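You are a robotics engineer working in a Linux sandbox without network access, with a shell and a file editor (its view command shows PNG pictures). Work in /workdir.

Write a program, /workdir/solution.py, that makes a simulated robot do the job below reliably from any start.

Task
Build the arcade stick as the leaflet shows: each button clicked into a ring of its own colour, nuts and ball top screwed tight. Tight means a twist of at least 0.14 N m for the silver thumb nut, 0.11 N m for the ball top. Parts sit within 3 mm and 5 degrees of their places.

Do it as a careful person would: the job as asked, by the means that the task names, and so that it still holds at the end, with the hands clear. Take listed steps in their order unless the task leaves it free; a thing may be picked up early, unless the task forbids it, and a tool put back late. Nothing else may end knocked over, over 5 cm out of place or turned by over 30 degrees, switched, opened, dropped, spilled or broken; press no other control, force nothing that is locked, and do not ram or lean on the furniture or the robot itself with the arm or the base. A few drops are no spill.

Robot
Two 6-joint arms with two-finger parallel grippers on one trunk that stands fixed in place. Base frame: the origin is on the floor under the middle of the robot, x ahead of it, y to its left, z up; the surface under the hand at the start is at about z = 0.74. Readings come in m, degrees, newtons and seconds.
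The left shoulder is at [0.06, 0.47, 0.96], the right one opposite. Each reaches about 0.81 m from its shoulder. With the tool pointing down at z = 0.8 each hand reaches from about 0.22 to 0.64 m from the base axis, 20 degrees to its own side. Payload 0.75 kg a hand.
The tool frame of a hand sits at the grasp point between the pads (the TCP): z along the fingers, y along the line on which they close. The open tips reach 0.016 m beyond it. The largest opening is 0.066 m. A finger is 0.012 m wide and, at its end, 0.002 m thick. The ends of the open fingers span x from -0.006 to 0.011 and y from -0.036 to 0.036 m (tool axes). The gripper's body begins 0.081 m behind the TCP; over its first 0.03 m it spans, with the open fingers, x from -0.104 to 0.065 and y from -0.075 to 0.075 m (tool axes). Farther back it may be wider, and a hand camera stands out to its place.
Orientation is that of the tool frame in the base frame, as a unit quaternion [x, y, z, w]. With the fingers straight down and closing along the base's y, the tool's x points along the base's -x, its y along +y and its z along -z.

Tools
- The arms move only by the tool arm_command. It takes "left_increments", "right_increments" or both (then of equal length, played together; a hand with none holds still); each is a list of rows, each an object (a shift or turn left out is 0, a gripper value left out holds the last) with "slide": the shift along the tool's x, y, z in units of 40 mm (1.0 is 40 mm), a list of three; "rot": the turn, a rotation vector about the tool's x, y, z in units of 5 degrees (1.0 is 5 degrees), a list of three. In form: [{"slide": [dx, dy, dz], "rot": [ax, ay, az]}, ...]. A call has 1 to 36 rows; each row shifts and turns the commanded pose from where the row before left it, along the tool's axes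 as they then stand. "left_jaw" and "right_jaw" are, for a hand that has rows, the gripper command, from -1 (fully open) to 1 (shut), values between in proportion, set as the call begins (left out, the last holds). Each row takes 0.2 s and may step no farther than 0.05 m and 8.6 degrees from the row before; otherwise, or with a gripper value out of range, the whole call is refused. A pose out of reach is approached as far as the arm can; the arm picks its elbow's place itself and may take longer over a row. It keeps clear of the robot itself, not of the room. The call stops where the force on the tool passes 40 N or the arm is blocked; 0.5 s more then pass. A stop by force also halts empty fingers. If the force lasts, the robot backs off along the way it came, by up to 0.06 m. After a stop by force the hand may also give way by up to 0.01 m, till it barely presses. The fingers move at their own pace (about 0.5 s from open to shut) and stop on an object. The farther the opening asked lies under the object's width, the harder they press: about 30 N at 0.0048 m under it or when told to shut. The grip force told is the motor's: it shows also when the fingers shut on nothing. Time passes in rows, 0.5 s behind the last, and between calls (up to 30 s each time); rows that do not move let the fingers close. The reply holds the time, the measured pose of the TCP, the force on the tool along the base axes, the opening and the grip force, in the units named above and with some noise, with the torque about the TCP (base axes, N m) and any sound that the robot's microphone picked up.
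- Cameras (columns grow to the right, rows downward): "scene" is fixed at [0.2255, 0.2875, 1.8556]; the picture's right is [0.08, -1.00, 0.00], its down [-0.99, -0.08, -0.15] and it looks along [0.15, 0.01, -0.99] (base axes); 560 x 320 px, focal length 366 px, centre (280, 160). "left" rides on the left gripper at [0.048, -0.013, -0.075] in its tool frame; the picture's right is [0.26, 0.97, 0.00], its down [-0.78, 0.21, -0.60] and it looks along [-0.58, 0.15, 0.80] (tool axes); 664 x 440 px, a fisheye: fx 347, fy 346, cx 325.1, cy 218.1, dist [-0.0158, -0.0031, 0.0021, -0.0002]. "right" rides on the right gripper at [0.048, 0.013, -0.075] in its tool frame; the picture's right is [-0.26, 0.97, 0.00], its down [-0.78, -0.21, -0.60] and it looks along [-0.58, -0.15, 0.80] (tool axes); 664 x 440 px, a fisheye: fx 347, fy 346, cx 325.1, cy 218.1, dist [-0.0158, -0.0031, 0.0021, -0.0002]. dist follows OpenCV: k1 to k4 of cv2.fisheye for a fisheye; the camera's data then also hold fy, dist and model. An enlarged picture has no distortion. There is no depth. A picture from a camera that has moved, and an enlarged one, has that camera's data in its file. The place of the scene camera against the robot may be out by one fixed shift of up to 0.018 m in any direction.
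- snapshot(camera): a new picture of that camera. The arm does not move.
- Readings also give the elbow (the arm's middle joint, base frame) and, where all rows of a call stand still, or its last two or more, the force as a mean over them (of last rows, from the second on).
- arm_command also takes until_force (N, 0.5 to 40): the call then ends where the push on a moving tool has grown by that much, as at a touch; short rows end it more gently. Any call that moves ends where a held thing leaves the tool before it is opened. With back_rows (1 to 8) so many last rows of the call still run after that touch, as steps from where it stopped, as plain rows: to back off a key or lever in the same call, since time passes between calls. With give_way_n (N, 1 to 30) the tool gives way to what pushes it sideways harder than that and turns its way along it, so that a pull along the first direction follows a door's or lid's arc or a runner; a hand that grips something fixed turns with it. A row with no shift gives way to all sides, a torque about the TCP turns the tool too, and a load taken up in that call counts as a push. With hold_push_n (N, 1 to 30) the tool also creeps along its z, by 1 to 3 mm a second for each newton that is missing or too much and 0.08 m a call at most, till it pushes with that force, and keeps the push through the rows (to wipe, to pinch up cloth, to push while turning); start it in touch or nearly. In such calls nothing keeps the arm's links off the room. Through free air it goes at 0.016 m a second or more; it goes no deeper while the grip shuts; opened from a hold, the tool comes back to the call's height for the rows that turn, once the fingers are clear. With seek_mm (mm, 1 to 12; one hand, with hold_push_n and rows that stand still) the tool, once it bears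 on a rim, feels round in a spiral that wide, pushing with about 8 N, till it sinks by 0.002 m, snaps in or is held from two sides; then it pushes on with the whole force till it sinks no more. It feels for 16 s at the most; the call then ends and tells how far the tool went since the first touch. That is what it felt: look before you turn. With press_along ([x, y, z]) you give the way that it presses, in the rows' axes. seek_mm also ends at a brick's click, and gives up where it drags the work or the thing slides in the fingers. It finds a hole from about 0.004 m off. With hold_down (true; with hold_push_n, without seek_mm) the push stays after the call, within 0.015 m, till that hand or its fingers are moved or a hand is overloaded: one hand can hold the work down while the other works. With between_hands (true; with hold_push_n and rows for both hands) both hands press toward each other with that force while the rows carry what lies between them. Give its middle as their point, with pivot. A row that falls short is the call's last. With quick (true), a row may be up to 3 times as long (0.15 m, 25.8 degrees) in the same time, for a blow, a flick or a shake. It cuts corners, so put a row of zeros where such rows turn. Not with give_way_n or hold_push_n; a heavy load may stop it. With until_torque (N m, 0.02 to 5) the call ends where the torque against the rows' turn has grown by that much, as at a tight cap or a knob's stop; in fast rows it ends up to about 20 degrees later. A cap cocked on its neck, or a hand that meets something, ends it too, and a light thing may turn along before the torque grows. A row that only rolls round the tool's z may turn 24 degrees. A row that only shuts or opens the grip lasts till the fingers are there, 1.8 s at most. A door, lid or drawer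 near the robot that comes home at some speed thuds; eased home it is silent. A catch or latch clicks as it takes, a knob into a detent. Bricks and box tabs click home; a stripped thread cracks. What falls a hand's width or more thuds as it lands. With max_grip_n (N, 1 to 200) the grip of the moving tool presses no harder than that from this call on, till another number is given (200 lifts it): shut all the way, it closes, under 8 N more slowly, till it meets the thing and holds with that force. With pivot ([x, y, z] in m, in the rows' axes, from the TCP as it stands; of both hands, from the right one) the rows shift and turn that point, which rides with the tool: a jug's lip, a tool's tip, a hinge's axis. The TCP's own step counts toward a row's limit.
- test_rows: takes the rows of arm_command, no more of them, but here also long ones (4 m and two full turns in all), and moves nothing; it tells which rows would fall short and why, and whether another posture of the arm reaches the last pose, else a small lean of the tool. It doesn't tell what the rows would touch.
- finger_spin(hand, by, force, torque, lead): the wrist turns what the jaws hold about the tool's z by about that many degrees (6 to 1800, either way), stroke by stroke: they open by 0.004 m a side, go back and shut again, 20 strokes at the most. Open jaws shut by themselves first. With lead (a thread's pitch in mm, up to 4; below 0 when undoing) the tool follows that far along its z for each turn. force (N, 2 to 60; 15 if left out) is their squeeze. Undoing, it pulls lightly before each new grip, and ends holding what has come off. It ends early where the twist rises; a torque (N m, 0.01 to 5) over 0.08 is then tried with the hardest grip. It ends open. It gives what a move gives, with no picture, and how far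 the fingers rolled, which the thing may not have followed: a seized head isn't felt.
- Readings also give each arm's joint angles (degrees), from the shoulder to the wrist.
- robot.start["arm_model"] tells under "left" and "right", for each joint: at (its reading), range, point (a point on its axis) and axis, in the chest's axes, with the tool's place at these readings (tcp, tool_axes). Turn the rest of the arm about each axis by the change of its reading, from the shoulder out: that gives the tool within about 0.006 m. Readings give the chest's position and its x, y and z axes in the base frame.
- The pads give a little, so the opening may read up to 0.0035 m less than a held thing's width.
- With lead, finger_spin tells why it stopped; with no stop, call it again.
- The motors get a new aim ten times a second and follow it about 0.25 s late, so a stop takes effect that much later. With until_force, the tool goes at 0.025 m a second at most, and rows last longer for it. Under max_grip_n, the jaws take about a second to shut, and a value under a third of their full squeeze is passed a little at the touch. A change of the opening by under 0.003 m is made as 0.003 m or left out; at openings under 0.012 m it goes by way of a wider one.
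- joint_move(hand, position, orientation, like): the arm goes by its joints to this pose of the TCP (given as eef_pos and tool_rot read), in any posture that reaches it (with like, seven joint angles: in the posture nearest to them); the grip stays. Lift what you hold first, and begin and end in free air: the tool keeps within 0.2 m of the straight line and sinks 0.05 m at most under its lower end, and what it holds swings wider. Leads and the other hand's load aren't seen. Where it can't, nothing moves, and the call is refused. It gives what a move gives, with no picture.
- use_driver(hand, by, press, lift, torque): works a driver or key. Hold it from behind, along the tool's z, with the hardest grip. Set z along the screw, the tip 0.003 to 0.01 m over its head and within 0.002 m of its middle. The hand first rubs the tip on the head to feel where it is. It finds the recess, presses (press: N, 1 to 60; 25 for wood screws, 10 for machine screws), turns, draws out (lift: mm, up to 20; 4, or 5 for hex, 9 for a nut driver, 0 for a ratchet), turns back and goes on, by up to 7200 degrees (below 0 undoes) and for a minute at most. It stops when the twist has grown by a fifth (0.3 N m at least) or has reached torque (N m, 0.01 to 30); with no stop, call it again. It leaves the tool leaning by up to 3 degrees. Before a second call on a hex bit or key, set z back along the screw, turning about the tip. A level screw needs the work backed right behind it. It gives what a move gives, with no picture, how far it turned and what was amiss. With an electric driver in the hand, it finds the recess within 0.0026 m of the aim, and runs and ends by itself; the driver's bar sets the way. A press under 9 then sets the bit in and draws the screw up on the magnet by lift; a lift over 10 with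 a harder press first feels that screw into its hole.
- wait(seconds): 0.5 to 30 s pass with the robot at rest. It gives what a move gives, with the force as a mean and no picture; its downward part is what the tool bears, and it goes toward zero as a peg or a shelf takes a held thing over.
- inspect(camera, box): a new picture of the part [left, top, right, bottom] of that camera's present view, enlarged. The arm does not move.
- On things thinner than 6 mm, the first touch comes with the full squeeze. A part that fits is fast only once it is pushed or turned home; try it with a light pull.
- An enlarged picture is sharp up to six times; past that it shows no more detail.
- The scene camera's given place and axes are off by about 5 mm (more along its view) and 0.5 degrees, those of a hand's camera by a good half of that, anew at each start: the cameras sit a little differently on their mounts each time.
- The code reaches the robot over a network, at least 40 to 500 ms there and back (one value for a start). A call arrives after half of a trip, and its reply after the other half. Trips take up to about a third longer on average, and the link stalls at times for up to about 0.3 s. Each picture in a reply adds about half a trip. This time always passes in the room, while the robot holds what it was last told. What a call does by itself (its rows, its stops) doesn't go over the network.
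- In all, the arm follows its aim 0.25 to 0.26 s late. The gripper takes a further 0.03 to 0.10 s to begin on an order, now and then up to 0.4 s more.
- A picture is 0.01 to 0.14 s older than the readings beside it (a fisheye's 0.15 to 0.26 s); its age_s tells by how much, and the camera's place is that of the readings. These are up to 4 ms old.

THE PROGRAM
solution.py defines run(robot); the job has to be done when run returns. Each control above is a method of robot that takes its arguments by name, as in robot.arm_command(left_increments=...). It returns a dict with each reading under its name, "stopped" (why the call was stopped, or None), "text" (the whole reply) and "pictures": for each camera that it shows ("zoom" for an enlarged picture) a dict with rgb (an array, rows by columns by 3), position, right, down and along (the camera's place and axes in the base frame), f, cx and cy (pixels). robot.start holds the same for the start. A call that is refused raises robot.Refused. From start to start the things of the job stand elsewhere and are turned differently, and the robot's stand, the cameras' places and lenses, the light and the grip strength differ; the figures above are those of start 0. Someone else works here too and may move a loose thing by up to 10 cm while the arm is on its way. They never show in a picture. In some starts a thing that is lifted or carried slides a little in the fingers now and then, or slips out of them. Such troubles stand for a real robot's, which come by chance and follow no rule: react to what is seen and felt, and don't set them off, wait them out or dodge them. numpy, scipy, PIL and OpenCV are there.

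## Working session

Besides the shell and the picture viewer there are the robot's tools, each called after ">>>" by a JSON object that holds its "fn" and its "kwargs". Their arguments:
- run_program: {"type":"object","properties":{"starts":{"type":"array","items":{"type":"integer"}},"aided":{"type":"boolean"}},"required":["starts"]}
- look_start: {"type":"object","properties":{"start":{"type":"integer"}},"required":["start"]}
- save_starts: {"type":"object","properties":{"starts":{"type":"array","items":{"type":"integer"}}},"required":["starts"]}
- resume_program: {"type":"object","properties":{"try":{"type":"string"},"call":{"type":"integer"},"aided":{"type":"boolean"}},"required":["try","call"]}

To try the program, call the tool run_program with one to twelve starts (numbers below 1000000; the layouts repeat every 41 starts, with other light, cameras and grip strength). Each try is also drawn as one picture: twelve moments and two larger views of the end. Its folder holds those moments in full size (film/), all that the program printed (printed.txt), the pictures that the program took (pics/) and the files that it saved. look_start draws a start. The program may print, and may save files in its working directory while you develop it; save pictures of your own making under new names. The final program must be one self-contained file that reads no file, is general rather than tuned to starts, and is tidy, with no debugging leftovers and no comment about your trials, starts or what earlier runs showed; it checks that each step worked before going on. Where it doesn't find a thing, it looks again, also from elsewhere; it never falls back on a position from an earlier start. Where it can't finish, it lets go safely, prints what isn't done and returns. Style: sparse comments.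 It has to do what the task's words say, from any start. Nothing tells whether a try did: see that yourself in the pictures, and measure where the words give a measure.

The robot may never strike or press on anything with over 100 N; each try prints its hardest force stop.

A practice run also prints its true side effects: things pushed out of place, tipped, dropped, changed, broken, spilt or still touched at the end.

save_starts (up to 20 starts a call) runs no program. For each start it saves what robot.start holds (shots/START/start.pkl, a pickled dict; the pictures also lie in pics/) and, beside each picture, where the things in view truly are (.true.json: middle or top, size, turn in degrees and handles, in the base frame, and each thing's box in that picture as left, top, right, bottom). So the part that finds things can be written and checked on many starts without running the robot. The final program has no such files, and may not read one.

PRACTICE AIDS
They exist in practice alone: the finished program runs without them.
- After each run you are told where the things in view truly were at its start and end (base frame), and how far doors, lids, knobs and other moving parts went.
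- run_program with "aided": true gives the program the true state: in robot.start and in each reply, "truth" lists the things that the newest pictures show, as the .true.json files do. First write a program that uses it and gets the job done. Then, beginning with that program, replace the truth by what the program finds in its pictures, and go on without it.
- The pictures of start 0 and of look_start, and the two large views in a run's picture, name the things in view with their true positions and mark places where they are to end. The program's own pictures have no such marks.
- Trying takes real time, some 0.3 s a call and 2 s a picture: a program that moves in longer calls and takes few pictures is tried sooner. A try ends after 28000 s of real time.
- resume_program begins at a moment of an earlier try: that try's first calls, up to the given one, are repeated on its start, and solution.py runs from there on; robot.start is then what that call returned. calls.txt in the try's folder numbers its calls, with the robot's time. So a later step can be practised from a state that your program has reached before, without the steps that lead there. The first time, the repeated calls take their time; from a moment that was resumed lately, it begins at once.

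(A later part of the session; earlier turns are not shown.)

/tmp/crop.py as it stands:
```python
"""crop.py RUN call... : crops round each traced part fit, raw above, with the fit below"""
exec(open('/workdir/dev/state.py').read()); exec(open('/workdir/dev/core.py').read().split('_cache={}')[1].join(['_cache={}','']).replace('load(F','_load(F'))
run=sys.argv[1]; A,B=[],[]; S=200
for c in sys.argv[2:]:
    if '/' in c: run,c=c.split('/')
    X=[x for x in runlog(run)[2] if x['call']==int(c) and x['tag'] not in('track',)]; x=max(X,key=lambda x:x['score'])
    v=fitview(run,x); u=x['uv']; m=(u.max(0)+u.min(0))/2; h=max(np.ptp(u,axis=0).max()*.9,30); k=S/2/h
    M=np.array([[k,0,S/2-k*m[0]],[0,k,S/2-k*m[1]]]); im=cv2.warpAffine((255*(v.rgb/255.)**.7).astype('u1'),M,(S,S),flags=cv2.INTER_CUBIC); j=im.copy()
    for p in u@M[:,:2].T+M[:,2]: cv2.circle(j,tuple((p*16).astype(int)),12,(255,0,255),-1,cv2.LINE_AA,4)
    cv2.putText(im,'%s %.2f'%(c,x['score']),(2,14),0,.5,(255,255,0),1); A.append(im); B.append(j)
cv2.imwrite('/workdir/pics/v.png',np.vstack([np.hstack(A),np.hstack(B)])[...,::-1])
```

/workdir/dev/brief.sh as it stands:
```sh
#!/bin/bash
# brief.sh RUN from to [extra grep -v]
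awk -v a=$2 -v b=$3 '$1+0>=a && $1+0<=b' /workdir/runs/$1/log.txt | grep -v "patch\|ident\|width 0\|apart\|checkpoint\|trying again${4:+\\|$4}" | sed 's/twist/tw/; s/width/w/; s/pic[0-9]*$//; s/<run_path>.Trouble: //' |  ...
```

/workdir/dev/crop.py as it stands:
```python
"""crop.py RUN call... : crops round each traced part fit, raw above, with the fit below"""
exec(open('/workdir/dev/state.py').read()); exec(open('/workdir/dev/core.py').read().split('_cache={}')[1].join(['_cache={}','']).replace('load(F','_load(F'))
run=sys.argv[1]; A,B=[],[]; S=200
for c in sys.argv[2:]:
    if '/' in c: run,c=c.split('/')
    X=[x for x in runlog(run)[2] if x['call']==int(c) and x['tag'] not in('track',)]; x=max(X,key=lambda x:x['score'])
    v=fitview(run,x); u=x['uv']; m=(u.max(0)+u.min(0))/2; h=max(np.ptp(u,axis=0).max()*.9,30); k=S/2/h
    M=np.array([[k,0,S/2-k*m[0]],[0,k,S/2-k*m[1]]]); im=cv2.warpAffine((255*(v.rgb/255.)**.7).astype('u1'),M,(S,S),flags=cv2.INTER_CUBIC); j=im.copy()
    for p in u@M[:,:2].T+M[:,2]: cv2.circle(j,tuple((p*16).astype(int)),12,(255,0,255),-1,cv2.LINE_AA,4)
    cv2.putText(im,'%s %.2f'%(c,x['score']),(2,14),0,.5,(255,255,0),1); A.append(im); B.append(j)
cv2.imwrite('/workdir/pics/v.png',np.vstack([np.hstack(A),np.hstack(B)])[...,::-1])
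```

>>> {"fn": "run_program", "kwargs": {"starts": [4,5,6,7,9,10,13,14,15,16,17,19], "aided": true}}

```text
start 4: the program ran to its end; ended at 1855 s after 1501 calls; force stops 0; side effects: none; picture: runs/028_start4/film.png
truly, at the start (base frame, m): steel weight middle [0.599, 0.142, 0.756], turned 72.0 degrees; encoder board middle [0.591, 0.277, 0.755], turned 89.0 degrees; lever unit middle [0.561, 0.483, 0.794], turned -150.0 degrees; button panel middle [0.405, 0.378, 0.772], turned -90.0 degrees; dust washer middle [0.57, -0.122, 0.761], turned 90.0 degrees; shaft sleeve middle [0.354, -0.259, 0.762], turned 108.0 degrees; silver thumb nut middle [0.464, -0.082, 0.755], turned 70.0 degrees; silver thumb nut middle [0.485, -0.177, 0.755], turned 90.0 degrees; silver thumb nut middle [0.527, -0.214, 0.755], turned 88.0 degrees; silver thumb nut middle [0.501, -0.327, 0.755], turned -25.0 degrees; red arcade button middle [0.415, -0.177, 0.763], turned 90.0 degrees; red arcade button middle [0.304, -0.2, 0.763], turned -54.0 degrees; yellow arcade button middle [0.315, -0.065, 0.763], turned 1.0 degrees; yellow arcade button middle [0.42, -0.342, 0.763], turned -133.0 degrees; green arcade button middle [0.333, -0.334, 0.763], turned -153.0 degrees; green arcade button middle [0.325, 0.056, 0.763], turned 147.0 degrees
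truly, at the end (base frame, m): button panel middle [0.44, 0.076, 0.802], turned -90.0 degrees; dust washer middle [0.44, 0.155, 0.805], turned 152.0 degrees; shaft sleeve middle [0.44, 0.156, 0.821], turned 161.0 degrees; silver thumb nut middle [0.375, 0.193, 0.811], turned 55.0 degrees; silver thumb nut middle [0.507, 0.193, 0.811], turned 142.0 degrees; silver thumb nut middle [0.373, -0.039, 0.811], turned 114.0 degrees; silver thumb nut middle [0.505, -0.039, 0.811], turned -3.0 degrees; red arcade button middle [0.456, 0.092, 0.799], turned 120.0 degrees; red arcade button middle [0.414, 0.092, 0.799], turned -23.0 degrees; yellow arcade button middle [0.465, 0.054, 0.799], turned -16.0 degrees; yellow arcade button middle [0.423, 0.054, 0.799], turned -73.0 degrees; green arcade button middle [0.423, 0.016, 0.799], turned -154.0 degrees; green arcade button middle [0.465, 0.016, 0.799], turned 102.0 degrees; blue arcade button middle [0.417, -0.022, 0.799], turned 30.0 degrees; blue arcade button middle [0.459, -0.022, 0.799], turned 145.0 degrees; ball top middle [0.44, 0.155, 0.854], turned -64.0 degrees
done 19/19 ['the weight is not where it was', 'a pose is out of reach']
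real 3979 s, sim 1855 s

start 5: the program ran to its end; ended at 1746 s after 1447 calls; force stops 0; side effects: none; picture: runs/028_start5/film.png
truly, at the start (base frame, m): steel weight middle [0.59, 0.359, 0.756], turned -176.0 degrees; encoder board middle [0.758, 0.527, 0.747], turned -70.0 degrees; lever unit middle [0.548, 0.532, 0.794], turned 65.0 degrees; button panel middle [0.405, 0.578, 0.772], turned -90.0 degrees; dust washer middle [0.57, 0.078, 0.761], turned 90.0 degrees; shaft sleeve middle [0.368, -0.091, 0.762], turned 37.0 degrees; silver thumb nut middle [0.32, 0.253, 0.755], turned 15.0 degrees; silver thumb nut middle [0.498, 0.018, 0.755], turned -80.0 degrees; silver thumb nut middle [0.448, -0.018, 0.755], turned 97.0 degrees; silver thumb nut middle [0.493, -0.038, 0.755], turned -104.0 degrees; red arcade button middle [0.415, 0.023, 0.763], turned 90.0 degrees; red arcade button middle [0.345, -0.042, 0.763], turned 90.0 degrees; yellow arcade button middle [0.298, 0.089, 0.763], turned -107.0 degrees; yellow arcade button middle [0.561, 0.011, 0.763], turned -82.0 degrees; green arcade button middle [0.319, -0.103, 0.763], turned -144.0 degrees; green arcade button middle [0.476, 0.104, 0.763], turned -147.0 degrees
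truly, at the end (base frame, m): button panel middle [0.442, 0.276, 0.802], turned -90.0 degrees; dust washer middle [0.441, 0.355, 0.805], turned 129.0 degrees; shaft sleeve middle [0.441, 0.355, 0.821], turned 98.0 degrees; silver thumb nut middle [0.375, 0.392, 0.811], turned 13.0 degrees; silver thumb nut middle [0.507, 0.393, 0.811], turned -60.0 degrees; silver thumb nut middle [0.376, 0.16, 0.811], turned 93.0 degrees; silver thumb nut middle [0.508, 0.161, 0.811], turned -71.0 degrees; red arcade button middle [0.457, 0.292, 0.799], turned 118.0 degrees; red arcade button middle [0.415, 0.292, 0.799], turned -179.0 degrees; yellow arcade button middle [0.468, 0.254, 0.799], turned -90.0 degrees; yellow arcade button middle [0.426, 0.254, 0.799], turned -81.0 degrees; green arcade button middle [0.426, 0.216, 0.799], turned -128.0 degrees; green arcade button middle [0.468, 0.216, 0.799], turned -132.0 degrees; blue arcade button middle [0.42, 0.178, 0.799], turned 42.0 degrees; blue arcade button middle [0.462, 0.178, 0.799], turned -129.0 degrees; ball top middle [0.441, 0.355, 0.854], turned -1.0 degrees
done 19/19 ['the button is not where it was']
real 3869 s, sim 1746 s

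start 6: the program ran to its end; ended at 2589 s after 1727 calls; force stops 0; side effects: none; picture: runs/028_start6/film.png
truly, at the start (base frame, m): steel weight middle [0.6, 0.098, 0.756], turned -65.0 degrees; encoder board middle [0.632, 0.435, 0.754], turned 96.0 degrees; lever unit middle [0.542, 0.585, 0.794], turned 96.0 degrees; button panel middle [0.405, 0.478, 0.772], turned -90.0 degrees; dust washer middle [0.57, -0.022, 0.761], turned 90.0 degrees; shaft sleeve middle [0.598, -0.109, 0.762], turned 146.0 degrees; silver thumb nut middle [0.303, -0.016, 0.755], turned -94.0 degrees; silver thumb nut middle [0.544, -0.07, 0.755], turned 154.0 degrees; silver thumb nut middle [0.558, -0.154, 0.755], turned 50.0 degrees; silver thumb nut middle [0.519, -0.235, 0.755], turned -155.0 degrees; red arcade button middle [0.415, -0.077, 0.763], turned 90.0 degrees; red arcade button middle [0.319, -0.137, 0.763], turned 43.0 degrees; yellow arcade button middle [0.273, 0.071, 0.756], turned -87.0 degrees; yellow arcade button middle [0.494, -0.093, 0.763], turned -88.0 degrees; green arcade button middle [0.462, -0.227, 0.763], turned -86.0 degrees; green arcade button middle [0.316, 0.163, 0.763], turned -82.0 degrees
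truly, at the end (base frame, m): button panel middle [0.442, 0.176, 0.802], turned -89.0 degrees; dust washer middle [0.441, 0.255, 0.805], turned 137.0 degrees; shaft sleeve middle [0.44, 0.255, 0.821], turned -138.0 degrees; silver thumb nut middle [0.374, 0.292, 0.811], turned -73.0 degrees; silver thumb nut middle [0.506, 0.294, 0.811], turned -131.0 degrees; silver thumb nut middle [0.376, 0.06, 0.811], turned 76.0 degrees; silver thumb nut middle [0.508, 0.062, 0.811], turned -115.0 degrees; red arcade button middle [0.457, 0.193, 0.799], turned 140.0 degrees; red arcade button middle [0.415, 0.192, 0.799], turned 58.0 degrees; yellow arcade button middle [0.425, 0.154, 0.799], turned 144.0 degrees; yellow arcade button middle [0.467, 0.155, 0.799], turned -61.0 degrees; green arcade button middle [0.425, 0.116, 0.799], turned 55.0 degrees; green arcade button middle [0.467, 0.117, 0.799], turned -126.0 degrees; blue arcade button middle [0.42, 0.078, 0.799], turned -144.0 degrees; blue arcade button middle [0.462, 0.079, 0.799], turned 88.0 degrees; ball top middle [0.44, 0.255, 0.854], turned 126.0 degrees
done 19/19 ['the washer did not go in']
real 5319 s, sim 2588 s

start 7: the program ran to its end; ended at 1808 s after 1441 calls; force stops 0; side effects: none; picture: runs/028_start7/film.png
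truly, at the start (base frame, m): steel weight middle [0.556, 0.243, 0.756], turned -109.0 degrees; encoder board middle [0.556, 0.408, 0.755], turned 32.0 degrees; lever unit middle [0.485, 0.566, 0.794], turned 64.0 degrees; button panel middle [0.355, 0.528, 0.772], turned -90.0 degrees; dust washer middle [0.52, 0.028, 0.761], turned 90.0 degrees; shaft sleeve middle [0.473, -0.162, 0.762], turned 146.0 degrees; silver thumb nut middle [0.261, 0.224, 0.755], turned 28.0 degrees; silver thumb nut middle [0.411, -0.024, 0.755], turned 118.0 degrees; silver thumb nut middle [0.533, -0.194, 0.755], turned -146.0 degrees; silver thumb nut middle [0.451, -0.114, 0.755], turned 20.0 degrees; red arcade button middle [0.365, -0.027, 0.763], turned 90.0 degrees; red arcade button middle [0.295, -0.092, 0.763], turned 90.0 degrees; yellow arcade button middle [0.298, -0.243, 0.756], turned 34.0 degrees; yellow arcade button middle [0.419, -0.191, 0.763], turned -154.0 degrees; green arcade button middle [0.258, -0.163, 0.763], turned -170.0 degrees; green arcade button middle [0.455, 0.036, 0.763], turned -55.0 degrees
truly, at the end (base frame, m): button panel middle [0.392, 0.226, 0.802], turned -90.0 degrees; dust washer middle [0.391, 0.305, 0.805], turned 115.0 degrees; shaft sleeve middle [0.391, 0.305, 0.821], turned -162.0 degrees; silver thumb nut middle [0.324, 0.342, 0.811], turned 33.0 degrees; silver thumb nut middle [0.456, 0.343, 0.811], turned 119.0 degrees; silver thumb nut middle [0.457, 0.111, 0.811], turned -119.0 degrees; silver thumb nut middle [0.325, 0.11, 0.811], turned 30.0 degrees; red arcade button middle [0.407, 0.242, 0.799], turned 60.0 degrees; red arcade button middle [0.365, 0.242, 0.799], turned 120.0 degrees; yellow arcade button middle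 [0.375, 0.204, 0.799], turned -25.0 degrees; yellow arcade button middle [0.417, 0.204, 0.799], turned -123.0 degrees; green arcade button middle [0.375, 0.166, 0.799], turned -65.0 degrees; green arcade button middle [0.417, 0.166, 0.799], turned -129.0 degrees; blue arcade button middle [0.369, 0.128, 0.799], turned 110.0 degrees; blue arcade button middle [0.411, 0.128, 0.799], turned 75.0 degrees; ball top middle [0.39, 0.305, 0.854], turned -145.0 degrees
done 19/19 ['the nut is not where it was']
real 3880 s, sim 1808 s

start 9: the program ran to its end; ended at 2643 s after 1604 calls; force stops 0; side effects: none; picture: runs/028_start9/film.png
truly, at the start (base frame, m): steel weight middle [0.589, 0.126, 0.756], turned 94.0 degrees; encoder board middle [0.521, 0.377, 0.755], turned -13.0 degrees; lever unit middle [0.558, 0.526, 0.794], turned -114.0 degrees; button panel middle [0.405, 0.478, 0.772], turned -90.0 degrees; dust washer middle [0.57, -0.022, 0.761], turned 90.0 degrees; shaft sleeve middle [0.443, -0.182, 0.762], turned -139.0 degrees; silver thumb nut middle [0.476, 0.014, 0.755], turned 9.0 degrees; silver thumb nut middle [0.472, -0.053, 0.755], turned 179.0 degrees; silver thumb nut middle [0.585, -0.087, 0.755], turned -31.0 degrees; silver thumb nut middle [0.492, -0.108, 0.755], turned 153.0 degrees; red arcade button middle [0.415, -0.077, 0.763], turned 90.0 degrees; red arcade button middle [0.516, -0.171, 0.763], turned -47.0 degrees; yellow arcade button middle [0.314, -0.012, 0.763], turned -69.0 degrees; yellow arcade button middle [0.429, -0.236, 0.763], turned -66.0 degrees; green arcade button middle [0.54, -0.099, 0.763], turned -5.0 degrees; green arcade button middle [0.612, -0.251, 0.763], turned 92.0 degrees
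truly, at the end (base frame, m): button panel middle [0.441, 0.176, 0.802], turned -90.0 degrees; dust washer middle [0.441, 0.255, 0.805], turned 133.0 degrees; shaft sleeve middle [0.441, 0.255, 0.821], turned -79.0 degrees; silver thumb nut middle [0.374, 0.293, 0.811], turned 35.0 degrees; silver thumb nut middle [0.506, 0.293, 0.811], turned -132.0 degrees; silver thumb nut middle [0.507, 0.061, 0.811], turned 7.0 degrees; silver thumb nut middle [0.375, 0.061, 0.811], turned 171.0 degrees; red arcade button middle [0.456, 0.192, 0.799], turned 136.0 degrees; red arcade button middle [0.414, 0.192, 0.799], turned -3.0 degrees; yellow arcade button middle [0.466, 0.154, 0.799], turned -54.0 degrees; yellow arcade button middle [0.424, 0.154, 0.799], turned -21.0 degrees; green arcade button middle [0.466, 0.116, 0.799], turned 36.0 degrees; green arcade button middle [0.424, 0.116, 0.799], turned -134.0 degrees; blue arcade button middle [0.418, 0.078, 0.799], turned 18.0 degrees; blue arcade button middle [0.46, 0.078, 0.799], turned 162.0 degrees; ball top middle [0.441, 0.255, 0.854], turned 47.0 degrees
done 19/19 ['the weight is not on its seat']
real 5042 s, sim 2643 s

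start 10: the program ran to its end; ended at 2232 s after 1339 calls; force stops 0; side effects: none; picture: runs/028_start10/film.png
truly, at the start (base frame, m): steel weight middle [0.601, 0.305, 0.756], turned -98.0 degrees; encoder board middle [0.597, 0.454, 0.755], turned 37.0 degrees; lever unit middle [0.565, 0.678, 0.794], turned 132.0 degrees; button panel middle [0.405, 0.578, 0.772], turned -90.0 degrees; dust washer middle [0.57, 0.078, 0.761], turned 90.0 degrees; shaft sleeve middle [0.523, -0.097, 0.762], turned -178.0 degrees; silver thumb nut middle [0.356, 0.098, 0.755], turned -169.0 degrees; silver thumb nut middle [0.392, 0.035, 0.755], turned 72.0 degrees; silver thumb nut middle [0.545, -0.14, 0.755], turned 151.0 degrees; silver thumb nut middle [0.475, -0.072, 0.755], turned 67.0 degrees; red arcade button middle [0.579, 0.025, 0.763], turned -164.0 degrees; red arcade button middle [0.31, -0.056, 0.763], turned -178.0 degrees; yellow arcade button middle [0.308, 0.231, 0.763], turned -138.0 degrees; yellow arcade button middle [0.392, -0.144, 0.763], turned -2.0 degrees; green arcade button middle [0.506, 0.016, 0.763], turned -63.0 degrees; green arcade button middle [0.501, 0.09, 0.763], turned -99.0 degrees
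truly, at the end (base frame, m): button panel middle [0.439, 0.279, 0.802], turned -90.0 degrees; dust washer middle [0.439, 0.357, 0.805], turned 122.0 degrees; shaft sleeve middle [0.439, 0.357, 0.821], turned -131.0 degrees; silver thumb nut middle [0.373, 0.394, 0.811], turned -130.0 degrees; silver thumb nut middle [0.505, 0.395, 0.811], turned 110.0 degrees; silver thumb nut middle [0.505, 0.163, 0.811], turned -155.0 degrees; silver thumb nut middle [0.373, 0.162, 0.811], turned 88.0 degrees; red arcade button middle [0.453, 0.295, 0.799], turned -135.0 degrees; red arcade button middle [0.411, 0.295, 0.799], turned 150.0 degrees; yellow arcade button middle [0.464, 0.257, 0.799], turned -138.0 degrees; yellow arcade button middle [0.422, 0.257, 0.799], turned 28.0 degrees; green arcade button middle [0.422, 0.219, 0.799], turned -48.0 degrees; green arcade button middle [0.464, 0.219, 0.799], turned -57.0 degrees; blue arcade button middle [0.458, 0.181, 0.799], turned 109.0 degrees; blue arcade button middle [0.416, 0.181, 0.799], turned 135.0 degrees; ball top middle [0.439, 0.356, 0.854], turned 154.0 degrees
done 19/19 []
real 4735 s, sim 2231 s

start 13: the program ran to its end; ended at 2089 s after 1615 calls; force stops 5, the hardest at 49 N; side effects: none; picture: runs/028_start13/film.png
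truly, at the start (base frame, m): steel weight middle [0.576, 0.131, 0.756], turned 98.0 degrees; encoder board middle [0.644, 0.289, 0.752], turned -92.0 degrees; lever unit middle [0.554, 0.418, 0.794], turned -40.0 degrees; button panel middle [0.405, 0.378, 0.772], turned -90.0 degrees; dust washer middle [0.57, -0.122, 0.761], turned 90.0 degrees; shaft sleeve middle [0.541, -0.341, 0.762], turned 158.0 degrees; silver thumb nut middle [0.281, -0.097, 0.75], turned 101.0 degrees; silver thumb nut middle [0.575, -0.167, 0.755], turned -177.0 degrees; silver thumb nut middle [0.461, -0.21, 0.755], turned -42.0 degrees; silver thumb nut middle [0.527, -0.197, 0.755], turned -20.0 degrees; red arcade button middle [0.489, -0.144, 0.763], turned -49.0 degrees; red arcade button middle [0.316, -0.315, 0.763], turned 91.0 degrees; yellow arcade button middle [0.316, 0.073, 0.763], turned -42.0 degrees; yellow arcade button middle [0.485, -0.32, 0.763], turned 45.0 degrees; green arcade button middle [0.397, -0.331, 0.763], turned 17.0 degrees; green arcade button middle [0.431, -0.1, 0.763], turned -16.0 degrees
truly, at the end (base frame, m): button panel middle [0.442, 0.076, 0.802], turned -90.0 degrees; dust washer middle [0.441, 0.155, 0.805], turned 119.0 degrees; shaft sleeve middle [0.441, 0.155, 0.821], turned -148.0 degrees; silver thumb nut middle [0.507, -0.039, 0.811], turned 40.0 degrees; silver thumb nut middle [0.506, 0.193, 0.811], turned -137.0 degrees; silver thumb nut middle [0.374, 0.193, 0.811], turned -13.0 degrees; silver thumb nut middle [0.375, -0.039, 0.811], turned 4.0 degrees; red arcade button middle [0.457, 0.092, 0.799], turned -7.0 degrees; red arcade button middle [0.415, 0.092, 0.799], turned 137.0 degrees; yellow arcade button middle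 [0.467, 0.054, 0.799], turned -44.0 degrees; yellow arcade button middle [0.425, 0.054, 0.799], turned 106.0 degrees; green arcade button middle [0.425, 0.016, 0.799], turned 47.0 degrees; green arcade button middle [0.467, 0.016, 0.799], turned -32.0 degrees; blue arcade button middle [0.419, -0.022, 0.799], turned 129.0 degrees; blue arcade button middle [0.461, -0.022, 0.799], turned 62.0 degrees; ball top middle [0.44, 0.155, 0.854], turned 149.0 degrees
done 19/19 ["something is in the fingers' way at the nut", "something is in the fingers' way at the nut", 'the force on the tool passed its limit at 45 N (the readings are from after the stop); the commanded pose is now the measured one', "something is in the fingers' way at the washer"]
real 4286 s, sim 2088 s

start 14: the program ran to its end; ended at 3966 s after 2423 calls; force stops 0; side effects: none; picture: runs/028_start14/film.png
truly, at the start (base frame, m): steel weight middle [0.591, 0.187, 0.756], turned -118.0 degrees; encoder board middle [0.654, 0.359, 0.752], turned 13.0 degrees; lever unit middle [0.548, 0.382, 0.794], turned -162.0 degrees; button panel middle [0.405, 0.378, 0.772], turned -90.0 degrees; dust washer middle [0.57, -0.122, 0.761], turned 90.0 degrees; shaft sleeve middle [0.594, -0.191, 0.762], turned -107.0 degrees; silver thumb nut middle [0.283, -0.332, 0.75], turned 97.0 degrees; silver thumb nut middle [0.512, -0.142, 0.755], turned -146.0 degrees; silver thumb nut middle [0.55, -0.205, 0.755], turned -29.0 degrees; silver thumb nut middle [0.479, -0.229, 0.755], turned -52.0 degrees; red arcade button middle [0.415, -0.177, 0.763], turned 90.0 degrees; red arcade button middle [0.319, -0.254, 0.763], turned 117.0 degrees; yellow arcade button middle [0.445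, -0.105, 0.763], turned -177.0 degrees; yellow arcade button middle [0.435, -0.327, 0.763], turned 132.0 degrees; green arcade button middle [0.345, -0.307, 0.763], turned 90.0 degrees; green arcade button middle [0.311, 0.055, 0.763], turned 81.0 degrees
truly, at the end (base frame, m): lever unit middle [0.438, 0.154, 0.8], turned 89.0 degrees; button panel middle [0.436, 0.076, 0.802], turned -91.0 degrees; dust washer middle [0.476, -0.163, 0.768], turned 36.0 degrees; shaft sleeve middle [0.594, -0.191, 0.762], turned -107.0 degrees; silver thumb nut middle [0.501, -0.04, 0.811], turned 116.0 degrees; silver thumb nut middle [0.372, 0.193, 0.811], turned -125.0 degrees; silver thumb nut middle [0.504, 0.192, 0.811], turned 34.0 degrees; silver thumb nut middle [0.369, -0.039, 0.811], turned -13.0 degrees; red arcade button middle [0.451, 0.092, 0.799], turned 119.0 degrees; red arcade button middle [0.409, 0.093, 0.799], turned 145.0 degrees; yellow arcade button middle [0.461, 0.054, 0.799], turned -160.0 degrees; yellow arcade button middle [0.419, 0.054, 0.799], turned -170.0 degrees; green arcade button middle [0.419, 0.016, 0.799], turned 73.0 degrees; green arcade button middle [0.461, 0.016, 0.799], turned 66.0 degrees; blue arcade button middle [0.412, -0.022, 0.799], turned -153.0 degrees; blue arcade button middle [0.454, -0.022, 0.799], turned -48.0 degrees
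done 16/19 ["something is in the fingers' way at the nut", 'a pose is out of reach', 'the washer is not where it was', 'no washer was found', 'no washer was found', 'no washer was found']
real 6007 s, sim 3965 s

start 15: the program ran to its end; ended at 2014 s after 1476 calls; force stops 0; side effects: none; picture: runs/028_start15/film.png
truly, at the start (base frame, m): steel weight middle [0.6, 0.238, 0.756], turned 179.0 degrees; encoder board middle [0.537, 0.477, 0.755], turned -29.0 degrees; lever unit middle [0.557, 0.71, 0.794], turned -161.0 degrees; button panel middle [0.405, 0.578, 0.772], turned -90.0 degrees; dust washer middle [0.57, 0.078, 0.761], turned 90.0 degrees; shaft sleeve middle [0.531, -0.049, 0.762], turned -74.0 degrees; silver thumb nut middle [0.443, 0.096, 0.755], turned -15.0 degrees; silver thumb nut middle [0.485, 0.023, 0.755], turned 90.0 degrees; silver thumb nut middle [0.492, -0.145, 0.755], turned 35.0 degrees; silver thumb nut middle [0.489, -0.078, 0.755], turned -158.0 degrees; red arcade button middle [0.415, 0.023, 0.763], turned 90.0 degrees; red arcade button middle [0.397, -0.097, 0.763], turned -97.0 degrees; yellow arcade button middle [0.32, 0.412, 0.763], turned 19.0 degrees; yellow arcade button middle [0.418, -0.152, 0.763], turned -170.0 degrees; green arcade button middle [0.328, -0.102, 0.763], turned 81.0 degrees; green arcade button middle [0.595, -0.183, 0.756], turned -146.0 degrees
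truly, at the end (base frame, m): button panel middle [0.442, 0.277, 0.802], turned -90.0 degrees; dust washer middle [0.441, 0.355, 0.805], turned 123.0 degrees; shaft sleeve middle [0.441, 0.355, 0.821], turned 25.0 degrees; silver thumb nut middle [0.375, 0.393, 0.811], turned 11.0 degrees; silver thumb nut middle [0.507, 0.394, 0.811], turned 111.0 degrees; silver thumb nut middle [0.508, 0.162, 0.811], turned 84.0 degrees; silver thumb nut middle [0.376, 0.161, 0.811], turned -128.0 degrees; red arcade button middle [0.457, 0.293, 0.799], turned 105.0 degrees; red arcade button middle [0.415, 0.293, 0.799], turned -52.0 degrees; yellow arcade button middle [0.468, 0.255, 0.799], turned -11.0 degrees; yellow arcade button middle [0.426, 0.255, 0.799], turned -124.0 degrees; green arcade button middle [0.426, 0.217, 0.799], turned 95.0 degrees; green arcade button middle [0.468, 0.217, 0.799], turned -178.0 degrees; blue arcade button middle [0.42, 0.179, 0.799], turned -47.0 degrees; blue arcade button middle [0.462, 0.179, 0.799], turned 89.0 degrees; ball top middle [0.441, 0.356, 0.854], turned 95.0 degrees
done 19/19 ['the button is not where it was', 'the ball top is not where it was']
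real 4118 s, sim 2014 s

start 16: the program ran to its end; ended at 1971 s after 1364 calls; force stops 0; side effects: none; picture: runs/028_start16/film.png
truly, at the start (base frame, m): steel weight middle [0.567, 0.255, 0.756], turned 101.0 degrees; encoder board middle [0.613, 0.389, 0.755], turned 94.0 degrees; lever unit middle [0.561, 0.655, 0.794], turned 125.0 degrees; button panel middle [0.405, 0.578, 0.772], turned -90.0 degrees; dust washer middle [0.57, 0.078, 0.761], turned 90.0 degrees; shaft sleeve middle [0.594, -0.14, 0.762], turned -68.0 degrees; silver thumb nut middle [0.307, 0.163, 0.755], turned 170.0 degrees; silver thumb nut middle [0.363, 0.075, 0.755], turned 149.0 degrees; silver thumb nut middle [0.361, 0.012, 0.755], turned -151.0 degrees; silver thumb nut middle [0.301, -0.03, 0.755], turned -13.0 degrees; red arcade button middle [0.306, 0.031, 0.763], turned 20.0 degrees; red arcade button middle [0.363, -0.068, 0.763], turned 15.0 degrees; yellow arcade button middle [0.498, 0.081, 0.763], turned 64.0 degrees; yellow arcade button middle [0.517, -0.089, 0.763], turned 99.0 degrees; green arcade button middle [0.383, -0.131, 0.763], turned -120.0 degrees; green arcade button middle [0.32, 0.224, 0.763], turned 90.0 degrees
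truly, at the end (base frame, m): button panel middle [0.437, 0.278, 0.802], turned -90.0 degrees; dust washer middle [0.437, 0.356, 0.805], turned 113.0 degrees; shaft sleeve middle [0.437, 0.356, 0.821], turned 31.0 degrees; silver thumb nut middle [0.372, 0.394, 0.811], turned -168.0 degrees; silver thumb nut middle [0.504, 0.393, 0.811], turned 165.0 degrees; silver thumb nut middle [0.371, 0.162, 0.811], turned -144.0 degrees; silver thumb nut middle [0.503, 0.161, 0.811], turned 8.0 degrees; red arcade button middle [0.452, 0.294, 0.799], turned 49.0 degrees; red arcade button middle [0.41, 0.294, 0.799], turned 44.0 degrees; yellow arcade button middle [0.462, 0.256, 0.799], turned 124.0 degrees; yellow arcade button middle [0.42, 0.256, 0.799], turned -46.0 degrees; green arcade button middle [0.419, 0.218, 0.799], turned -1.0 degrees; green arcade button middle [0.461, 0.218, 0.799], turned 30.0 degrees; blue arcade button middle [0.455, 0.18, 0.799], turned -13.0 degrees; blue arcade button middle [0.413, 0.18, 0.799], turned -96.0 degrees; ball top middle [0.438, 0.356, 0.854], turned -33.0 degrees
done 19/19 ['the button is not where it was']
real 4171 s, sim 1971 s

start 17: the program ran to its end; ended at 2000 s after 1356 calls; force stops 0; side effects: none; picture: runs/028_start17/film.png
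truly, at the start (base frame, m): steel weight middle [0.599, 0.234, 0.756], turned -119.0 degrees; encoder board middle [0.588, 0.418, 0.755], turned -149.0 degrees; lever unit middle [0.554, 0.522, 0.794], turned -158.0 degrees; button panel middle [0.405, 0.578, 0.772], turned -90.0 degrees; dust washer middle [0.57, 0.078, 0.761], turned 90.0 degrees; shaft sleeve middle [0.597, -0.003, 0.762], turned 90.0 degrees; silver thumb nut middle [0.47, 0.1, 0.755], turned -121.0 degrees; silver thumb nut middle [0.439, 0.037, 0.755], turned -120.0 degrees; silver thumb nut middle [0.476, -0.026, 0.755], turned 116.0 degrees; silver thumb nut middle [0.312, 0.004, 0.755], turned 149.0 degrees; red arcade button middle [0.325, -0.159, 0.763], turned -178.0 degrees; red arcade button middle [0.345, -0.042, 0.763], turned 90.0 degrees; yellow arcade button middle [0.37, 0.098, 0.763], turned -130.0 degrees; yellow arcade button middle [0.409, -0.118, 0.763], turned -83.0 degrees; green arcade button middle [0.345, -0.107, 0.763], turned 90.0 degrees; green arcade button middle [0.311, 0.18, 0.763], turned 114.0 degrees
truly, at the end (base frame, m): button panel middle [0.443, 0.278, 0.802], turned -90.0 degrees; dust washer middle [0.442, 0.356, 0.805], turned 121.0 degrees; shaft sleeve middle [0.441, 0.356, 0.821], turned 80.0 degrees; silver thumb nut middle [0.375, 0.393, 0.811], turned -90.0 degrees; silver thumb nut middle [0.507, 0.394, 0.811], turned -102.0 degrees; silver thumb nut middle [0.508, 0.162, 0.811], turned 137.0 degrees; silver thumb nut middle [0.376, 0.161, 0.811], turned 157.0 degrees; red arcade button middle [0.416, 0.294, 0.799], turned -134.0 degrees; red arcade button middle [0.458, 0.294, 0.799], turned 59.0 degrees; yellow arcade button middle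 [0.468, 0.256, 0.799], turned -130.0 degrees; yellow arcade button middle [0.426, 0.256, 0.799], turned -53.0 degrees; green arcade button middle [0.426, 0.218, 0.799], turned -148.0 degrees; green arcade button middle [0.468, 0.218, 0.799], turned 100.0 degrees; blue arcade button middle [0.42, 0.18, 0.799], turned -124.0 degrees; blue arcade button middle [0.462, 0.18, 0.799], turned -75.0 degrees; ball top middle [0.441, 0.356, 0.854], turned 120.0 degrees
done 19/19 []
real 4419 s, sim 2000 s

start 19: the program ran to its end; ended at 1448 s after 1011 calls; force stops 0; side effects: none; picture: runs/028_start19/film.png
truly, at the start (base frame, m): steel weight middle [0.603, 0.193, 0.756], turned -92.0 degrees; encoder board middle [0.533, 0.416, 0.755], turned -25.0 degrees; lever unit middle [0.536, 0.539, 0.794], turned 93.0 degrees; button panel middle [0.405, 0.528, 0.772], turned -90.0 degrees; dust washer middle [0.57, 0.028, 0.761], turned 90.0 degrees; shaft sleeve middle [0.437, -0.186, 0.762], turned -38.0 degrees; silver thumb nut middle [0.634, -0.203, 0.751], turned -163.0 degrees; silver thumb nut middle [0.559, -0.027, 0.755], turned -26.0 degrees; silver thumb nut middle [0.508, -0.074, 0.755], turned 19.0 degrees; silver thumb nut middle [0.459, -0.098, 0.755], turned 116.0 degrees; red arcade button middle [0.493, -0.203, 0.763], turned 10.0 degrees; red arcade button middle [0.323, -0.089, 0.763], turned -35.0 degrees; yellow arcade button middle [0.271, 0.079, 0.756], turned -52.0 degrees; yellow arcade button middle [0.395, -0.142, 0.763], turned 174.0 degrees; green arcade button middle [0.345, -0.157, 0.763], turned 90.0 degrees; green arcade button middle [0.439, 0.034, 0.763], turned -177.0 degrees
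truly, at the end (base frame, m): steel weight middle [0.408, 0.189, 0.762], turned 90.0 degrees; encoder board middle [0.474, 0.189, 0.765], turned -90.0 degrees; lever unit middle [0.441, 0.306, 0.8], turned 0.0 degrees; button panel middle [0.441, 0.229, 0.802], turned -90.0 degrees; dust washer middle [0.57, 0.028, 0.761], turned 90.0 degrees; shaft sleeve middle [0.437, -0.186, 0.762], turned -38.0 degrees; silver thumb nut middle [0.315, 0.4, 0.755], turned -87.0 degrees; silver thumb nut middle [0.375, 0.345, 0.811], turned 48.0 degrees; silver thumb nut middle [0.374, 0.113, 0.811], turned -8.0 degrees; silver thumb nut middle [0.507, 0.345, 0.811], turned 152.0 degrees; red arcade button middle [0.493, -0.203, 0.763], turned 10.0 degrees; red arcade button middle [0.323, -0.089, 0.763], turned -35.0 degrees; yellow arcade button middle [0.271, 0.079, 0.756], turned -52.0 degrees; yellow arcade button middle [0.395, -0.142, 0.763], turned 174.0 degrees; green arcade button middle [0.345, -0.157, 0.763], turned 90.0 degrees; green arcade button middle [0.439, 0.034, 0.763], turned -177.0 degrees
done 7/19 ['the nut is not where it was', 'the nut is not where it was', 'the held thing left the tool; the commanded pose is now the measured one', 'a nut is upside down', 'the nut cannot be brought to its place', 'a nut is upside down']
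real 2895 s, sim 1448 s
```

```bash
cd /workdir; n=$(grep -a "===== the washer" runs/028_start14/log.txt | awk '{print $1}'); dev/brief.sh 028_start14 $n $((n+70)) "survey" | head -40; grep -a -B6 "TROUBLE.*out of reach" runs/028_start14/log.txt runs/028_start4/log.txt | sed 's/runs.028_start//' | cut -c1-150
```

```text
1316  ===== the washer at (0, 78) mm in the case
1316  route washer right [ 0. -40. 0.] [ 0.567 -0.132 0.757] [0.438 0.147 0.809] 10.03
1318  measure washer 0.77/284 [-1.8 1.2 2.3 0.2 -0. 0. ]
1322  grasp [-0.3 0.5 -0.8 -0.1 0. 0.3] opening 0.052 lift 1
1327  grip washer 0.34/254 [-0.3 0.3 0.7 0.8 -3.9 0.2]
1329  grip washer 0.39/253 [-0.3 0.3 0.5 2.7 -3.1 -0.1]
1329  track right 0.73/131 [ 0.6 1.3 0.7 -0.1 -0.1 0.2]
1330  grip washer 0.39/253 [-0.2 -0.2 0.1 -0.1 -0.1 -0. ]
1330  track right 0.75/128 [ 0.1 0. 0.4 0. -0. 0. ]
1331  grip washer 0.39/253 [-0. -0. 0. -0. 0. 0.]
1331  track right 0.76/129 [-0. 0.1 0.1 -0. 0. -0. ]
1331  TROUBLE a pose is out of reach
1335  grip washer 0.35/253 [-0.5 -0.4 0.3 -0.2 0.1 0. ]
1347  > arm_command {'right hand out of reach, approached as far as the arm can': 'row 9 (row 9: joint 4 at its end
1360  track left 0.78/657 [-0.2 -0.8 0.7 0. -0. -0.2]
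1360  route washer right [0. 0. 0.] [ 0.495 -0.153 0.747] [ 0.321 -0.081 0.747] relay 49 28.61
1363  measure washer 0.01/274 [-9.5 6.4 -0.3 0. 0. 0. ]
1365  TROUBLE the washer is not where it was
1372  track left 0.80/613 [ 0. 0.2 0.9 0. -0. 0. ]
14/log.txt-1329 1961s track right 0.73/131 [ 0.6  1.3  0.7 -0.1 -0.1  0.2] pic1329
14/log.txt-1330 1961s grip washer 0.39/253 [-0.2 -0.2  0.1 -0.1 -0.1 -0. ] pic1330
14/log.txt-1330 1961s track right 0.75/128 [ 0.1  0.   0.4  0.  -0.   0. ] pic1330
14/log.txt-1331 1961s grip washer 0.39/253 [-0. -0.  0. -0.  0.  0.] pic1331
14/log.txt-1331 1961s track right 0.76/129 [-0.   0.1  0.1 -0.   0.  -0. ] pic1331
14/log.txt-a pose is out of reach; trying again
14/log.txt:1331 1961s TROUBLE <run_path>.Trouble: a pose is out of reach
--
4/log.txt-1051 1324s    sink [ 0.8 -0.9 -0.3 -0.2 -0.1 -0.1] -0.3
4/log.txt-1052 1324s    sink [ 0.9 -1.1 -1.8 -0.2 -0.2  0. ] 3.8
4/log.txt-1053 1326s    sink [ 1.1 -1.2 -2.  -0.2 -0.3  0. ] 7.9
4/log.txt-1058 1330s track left 0.71/417 [ 0.1  0.1  0.1  0.   0.  -0. ] pic1058
4/log.txt-1059 1330s measure button 0.67/205 [-0.2  0.1  0.5  0.4  0.4  0. ] pic1059
4/log.txt-a pose is out of reach; trying again
4/log.txt:1060 1332s TROUBLE <run_path>.Trouble: a pose is out of reach
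```

```bash
cd /workdir; n=$(grep -a "===== the nut" runs/028_start19/log.txt | tail -1 | awk '{print $1}'); dev/brief.sh 028_start19 $n 2000 "survey\|track" | grep -v "grip nut" | head -75
```

```text
785  measure nut 0.35/202 [-1. 0.1 0. -0.2 0.1 -0. ]
785  ===== the nut at (66, -116) mm in the case
785  route nut left [0. 0. 0.] [0.321 0.02 0.746] [0.505 0.118 0.808] 0.0002342
787  measure nut 0.42/201 [ 0. 0.9 -1.7 0.1 0.1 -0. ]
791  grasp [-0.2 -0.3 -0.3 -0. 0.1 0. ] opening 0.0332 lift 0.9
802  tap [-0. -0.] [-0.2403 -0.456 ]
    3 sinks -> [-1.2  0.8 -4.1  0.3  0.2  0. ] -0.1
814  TROUBLE a nut is upside down
826  TROUBLE the nut cannot be brought to its place
833  route nut left [0. 0. 0.] [0.274 0.257 0.737] [0.505 0.118 0.808] 0.0002386
835  measure nut 0.41/203 [-0.2 0.4 -1.7 0.1 0.1 -0. ]
846  grasp [-0.7 1.1 0. -0.4 0.3 0.2] opening 0.0332 lift 25.2
859  tap [-0. -0.] [0.016 0.4098]
    6 sinks -> [-1.  -0.6 -5.6 -0.3  0.2 -0.4] 2.6
874  TROUBLE a nut is upside down
886  TROUBLE the nut cannot be brought to its place
893  route nut left [0. 0. 0.] [0.264 0.352 0.737] [0.505 0.118 0.808] 0.0001783
895  measure nut 0.40/201 [-0.4 0.1 -2. 0. 0.2 0. ]
899  grasp [-0.6 0.2 0.1 -0. 0. -0. ] opening 0.0332 lift 1.6
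912  tap [-0. -0.] [-0.0683 -0.0937]
    7 sinks -> [-0.5  0.  -8.7  0.1 -0.1  0.3] 0.2
928  TROUBLE a nut is upside down
934  route nut left [ 0. 135. 0.] [0.309 0.401 0.765] [0.315 0.406 0.757] relay 105 22.38
936  measure nut 0.36/268 [-0.3 2.7 -3.5 -2. -0.5 2.7]
937  route nut left [ -0. -135. -0.] [0.309 0.404 0.761] [0.305 0.396 0.757] relay 105 22.61
939  measure nut 0.36/257 [-0.4 -3.8 0.3 1.7 0.6 -0. ]
946  TROUBLE the nut cannot be brought to its place
953  route nut left [0. 0. 0.] [0.308 0.401 0.745] [0.505 0.118 0.808] 0.0002136
955  measure nut 0.39/200 [-0.2 0.1 -1.8 0. 0.2 0. ]
959  grasp [-0.3 0.4 -0.1 -0. -0. 0.4] opening 0.0332 lift 1.2
972  tap [-0. -0.] [ 0.0247 -0.326 ]
    3 sinks -> [-0.2 -0.3 -4.8  0.4  0.3  0.1] 1.5
984  TROUBLE a nut is upside down
990  route nut left [ 0. 135. 0.] [0.309 0.402 0.765] [0.315 0.406 0.757] relay 105 22.38
992  measure nut 0.30/263 [ 0.4 4.5 -3. -0.3 0.9 3.4]
995  measure nut 0.42/267 [ 0.2 -3. -0.5 0.7 -1.5 -0.5]
1002  TROUBLE the nut cannot be brought to its place
1009  GIVE UP too many tries for the nut at (66, -116) mm in the case
```

```bash
cd /workdir; grep -a "nut" runs/028_start19/log.txt | grep -a "route\|TROUBLE\|measure" | awk '$1<786' | cut -c1-125 | tail -22; grep -a "stopped" runs/028_start19/log.txt | head -2 | cut -c1-100; python3 dev/crop.py 028_start19 787 835 895 936 955 992
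```

```text
 426  602s route nut left [0. 0. 0.] [0.348 0.028 0.746] [0.502 0.35  0.808] 2.955e-07
 429  609s measure nut 0.49/208 [ 0.5  0.1  1.3  0.1  0.  -0. ] pic429
 458  641s measure nut 0.53/206 [-0.9 -0.3 -0.4  0.  -0.1  0. ] pic458
 559  765s measure nut 0.46/204 [-1.1 -0.1  0.2 -0.1  0.   0. ] pic559
 559  765s route nut right [  0. -75.   0.] [ 0.627 -0.198  0.748] [0.379 0.006 0.746] relay 105 13.37
 562  777s measure nut 0.22/188 [-3.9 -1.8  0.1  4.   2.8 -5.5] pic562
 564  777s TROUBLE <run_path>.Trouble: the nut is not where it was
 571  794s route nut right [  0. -60.   0.] [ 0.629 -0.201  0.746] [0.379 0.042 0.746] relay 49 9.334
 574  801s measure nut 0.45/235 [ 0.5  1.2 -3.9  3.   4.5  3.6] pic574
 595  830s route nut right [ 0. -5.  0.] [ 0.568 -0.153  0.745] [0.347 0.029 0.746] relay 49 5.467
 597  843s measure nut 0.43/196 [-0.1 -0.9 -1.1 -0.1 -0.   0. ] pic597
 613  865s route nut left [0. 0. 0.] [0.346 0.029 0.746] [0.372 0.117 0.808] 3.212e-06
 616  872s measure nut 0.42/207 [ 0.8 -0.2 -2.5  0.1  0.1 -0. ] pic616
 643  906s TROUBLE <run_path>.Trouble: a nut is upside down
 649  914s route nut right [  0. 135.   0.] [0.322 0.02  0.765] [ 0.283 -0.032  0.749] relay 105 38.19
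 652  925s measure nut 0.45/140 [ 1.1 -2.4 -1.6  1.4  0.5  0. ] pic652
 661  946s TROUBLE <run_path>.Trouble: the nut cannot be brought to its place
 668  957s route nut left [0. 0. 0.] [0.32  0.078 0.747] [0.372 0.117 0.808] 0.01944
 670  960s measure nut 0.41/204 [-0.   0.3  0.1 -0.   0.2 -0. ] pic670
 694  986s measure nut 0.44/202 [-0.7  0.1 -0.3 -0.1 -0.2  0. ] pic694
 785 1101s measure nut 0.35/202 [-1.   0.1  0.  -0.2  0.1 -0. ] pic785
 785 1101s route nut left [0. 0. 0.] [0.321 0.02  0.746] [0.505 0.118 0.808] 0.0002342
 582  813s    > arm_command {'stopped': 'stopped in row 8 (right hand): the held thing left the tool
the right arm was stopped on its way: stopped in row 8 (right hand): the held thing left the tool; t
```

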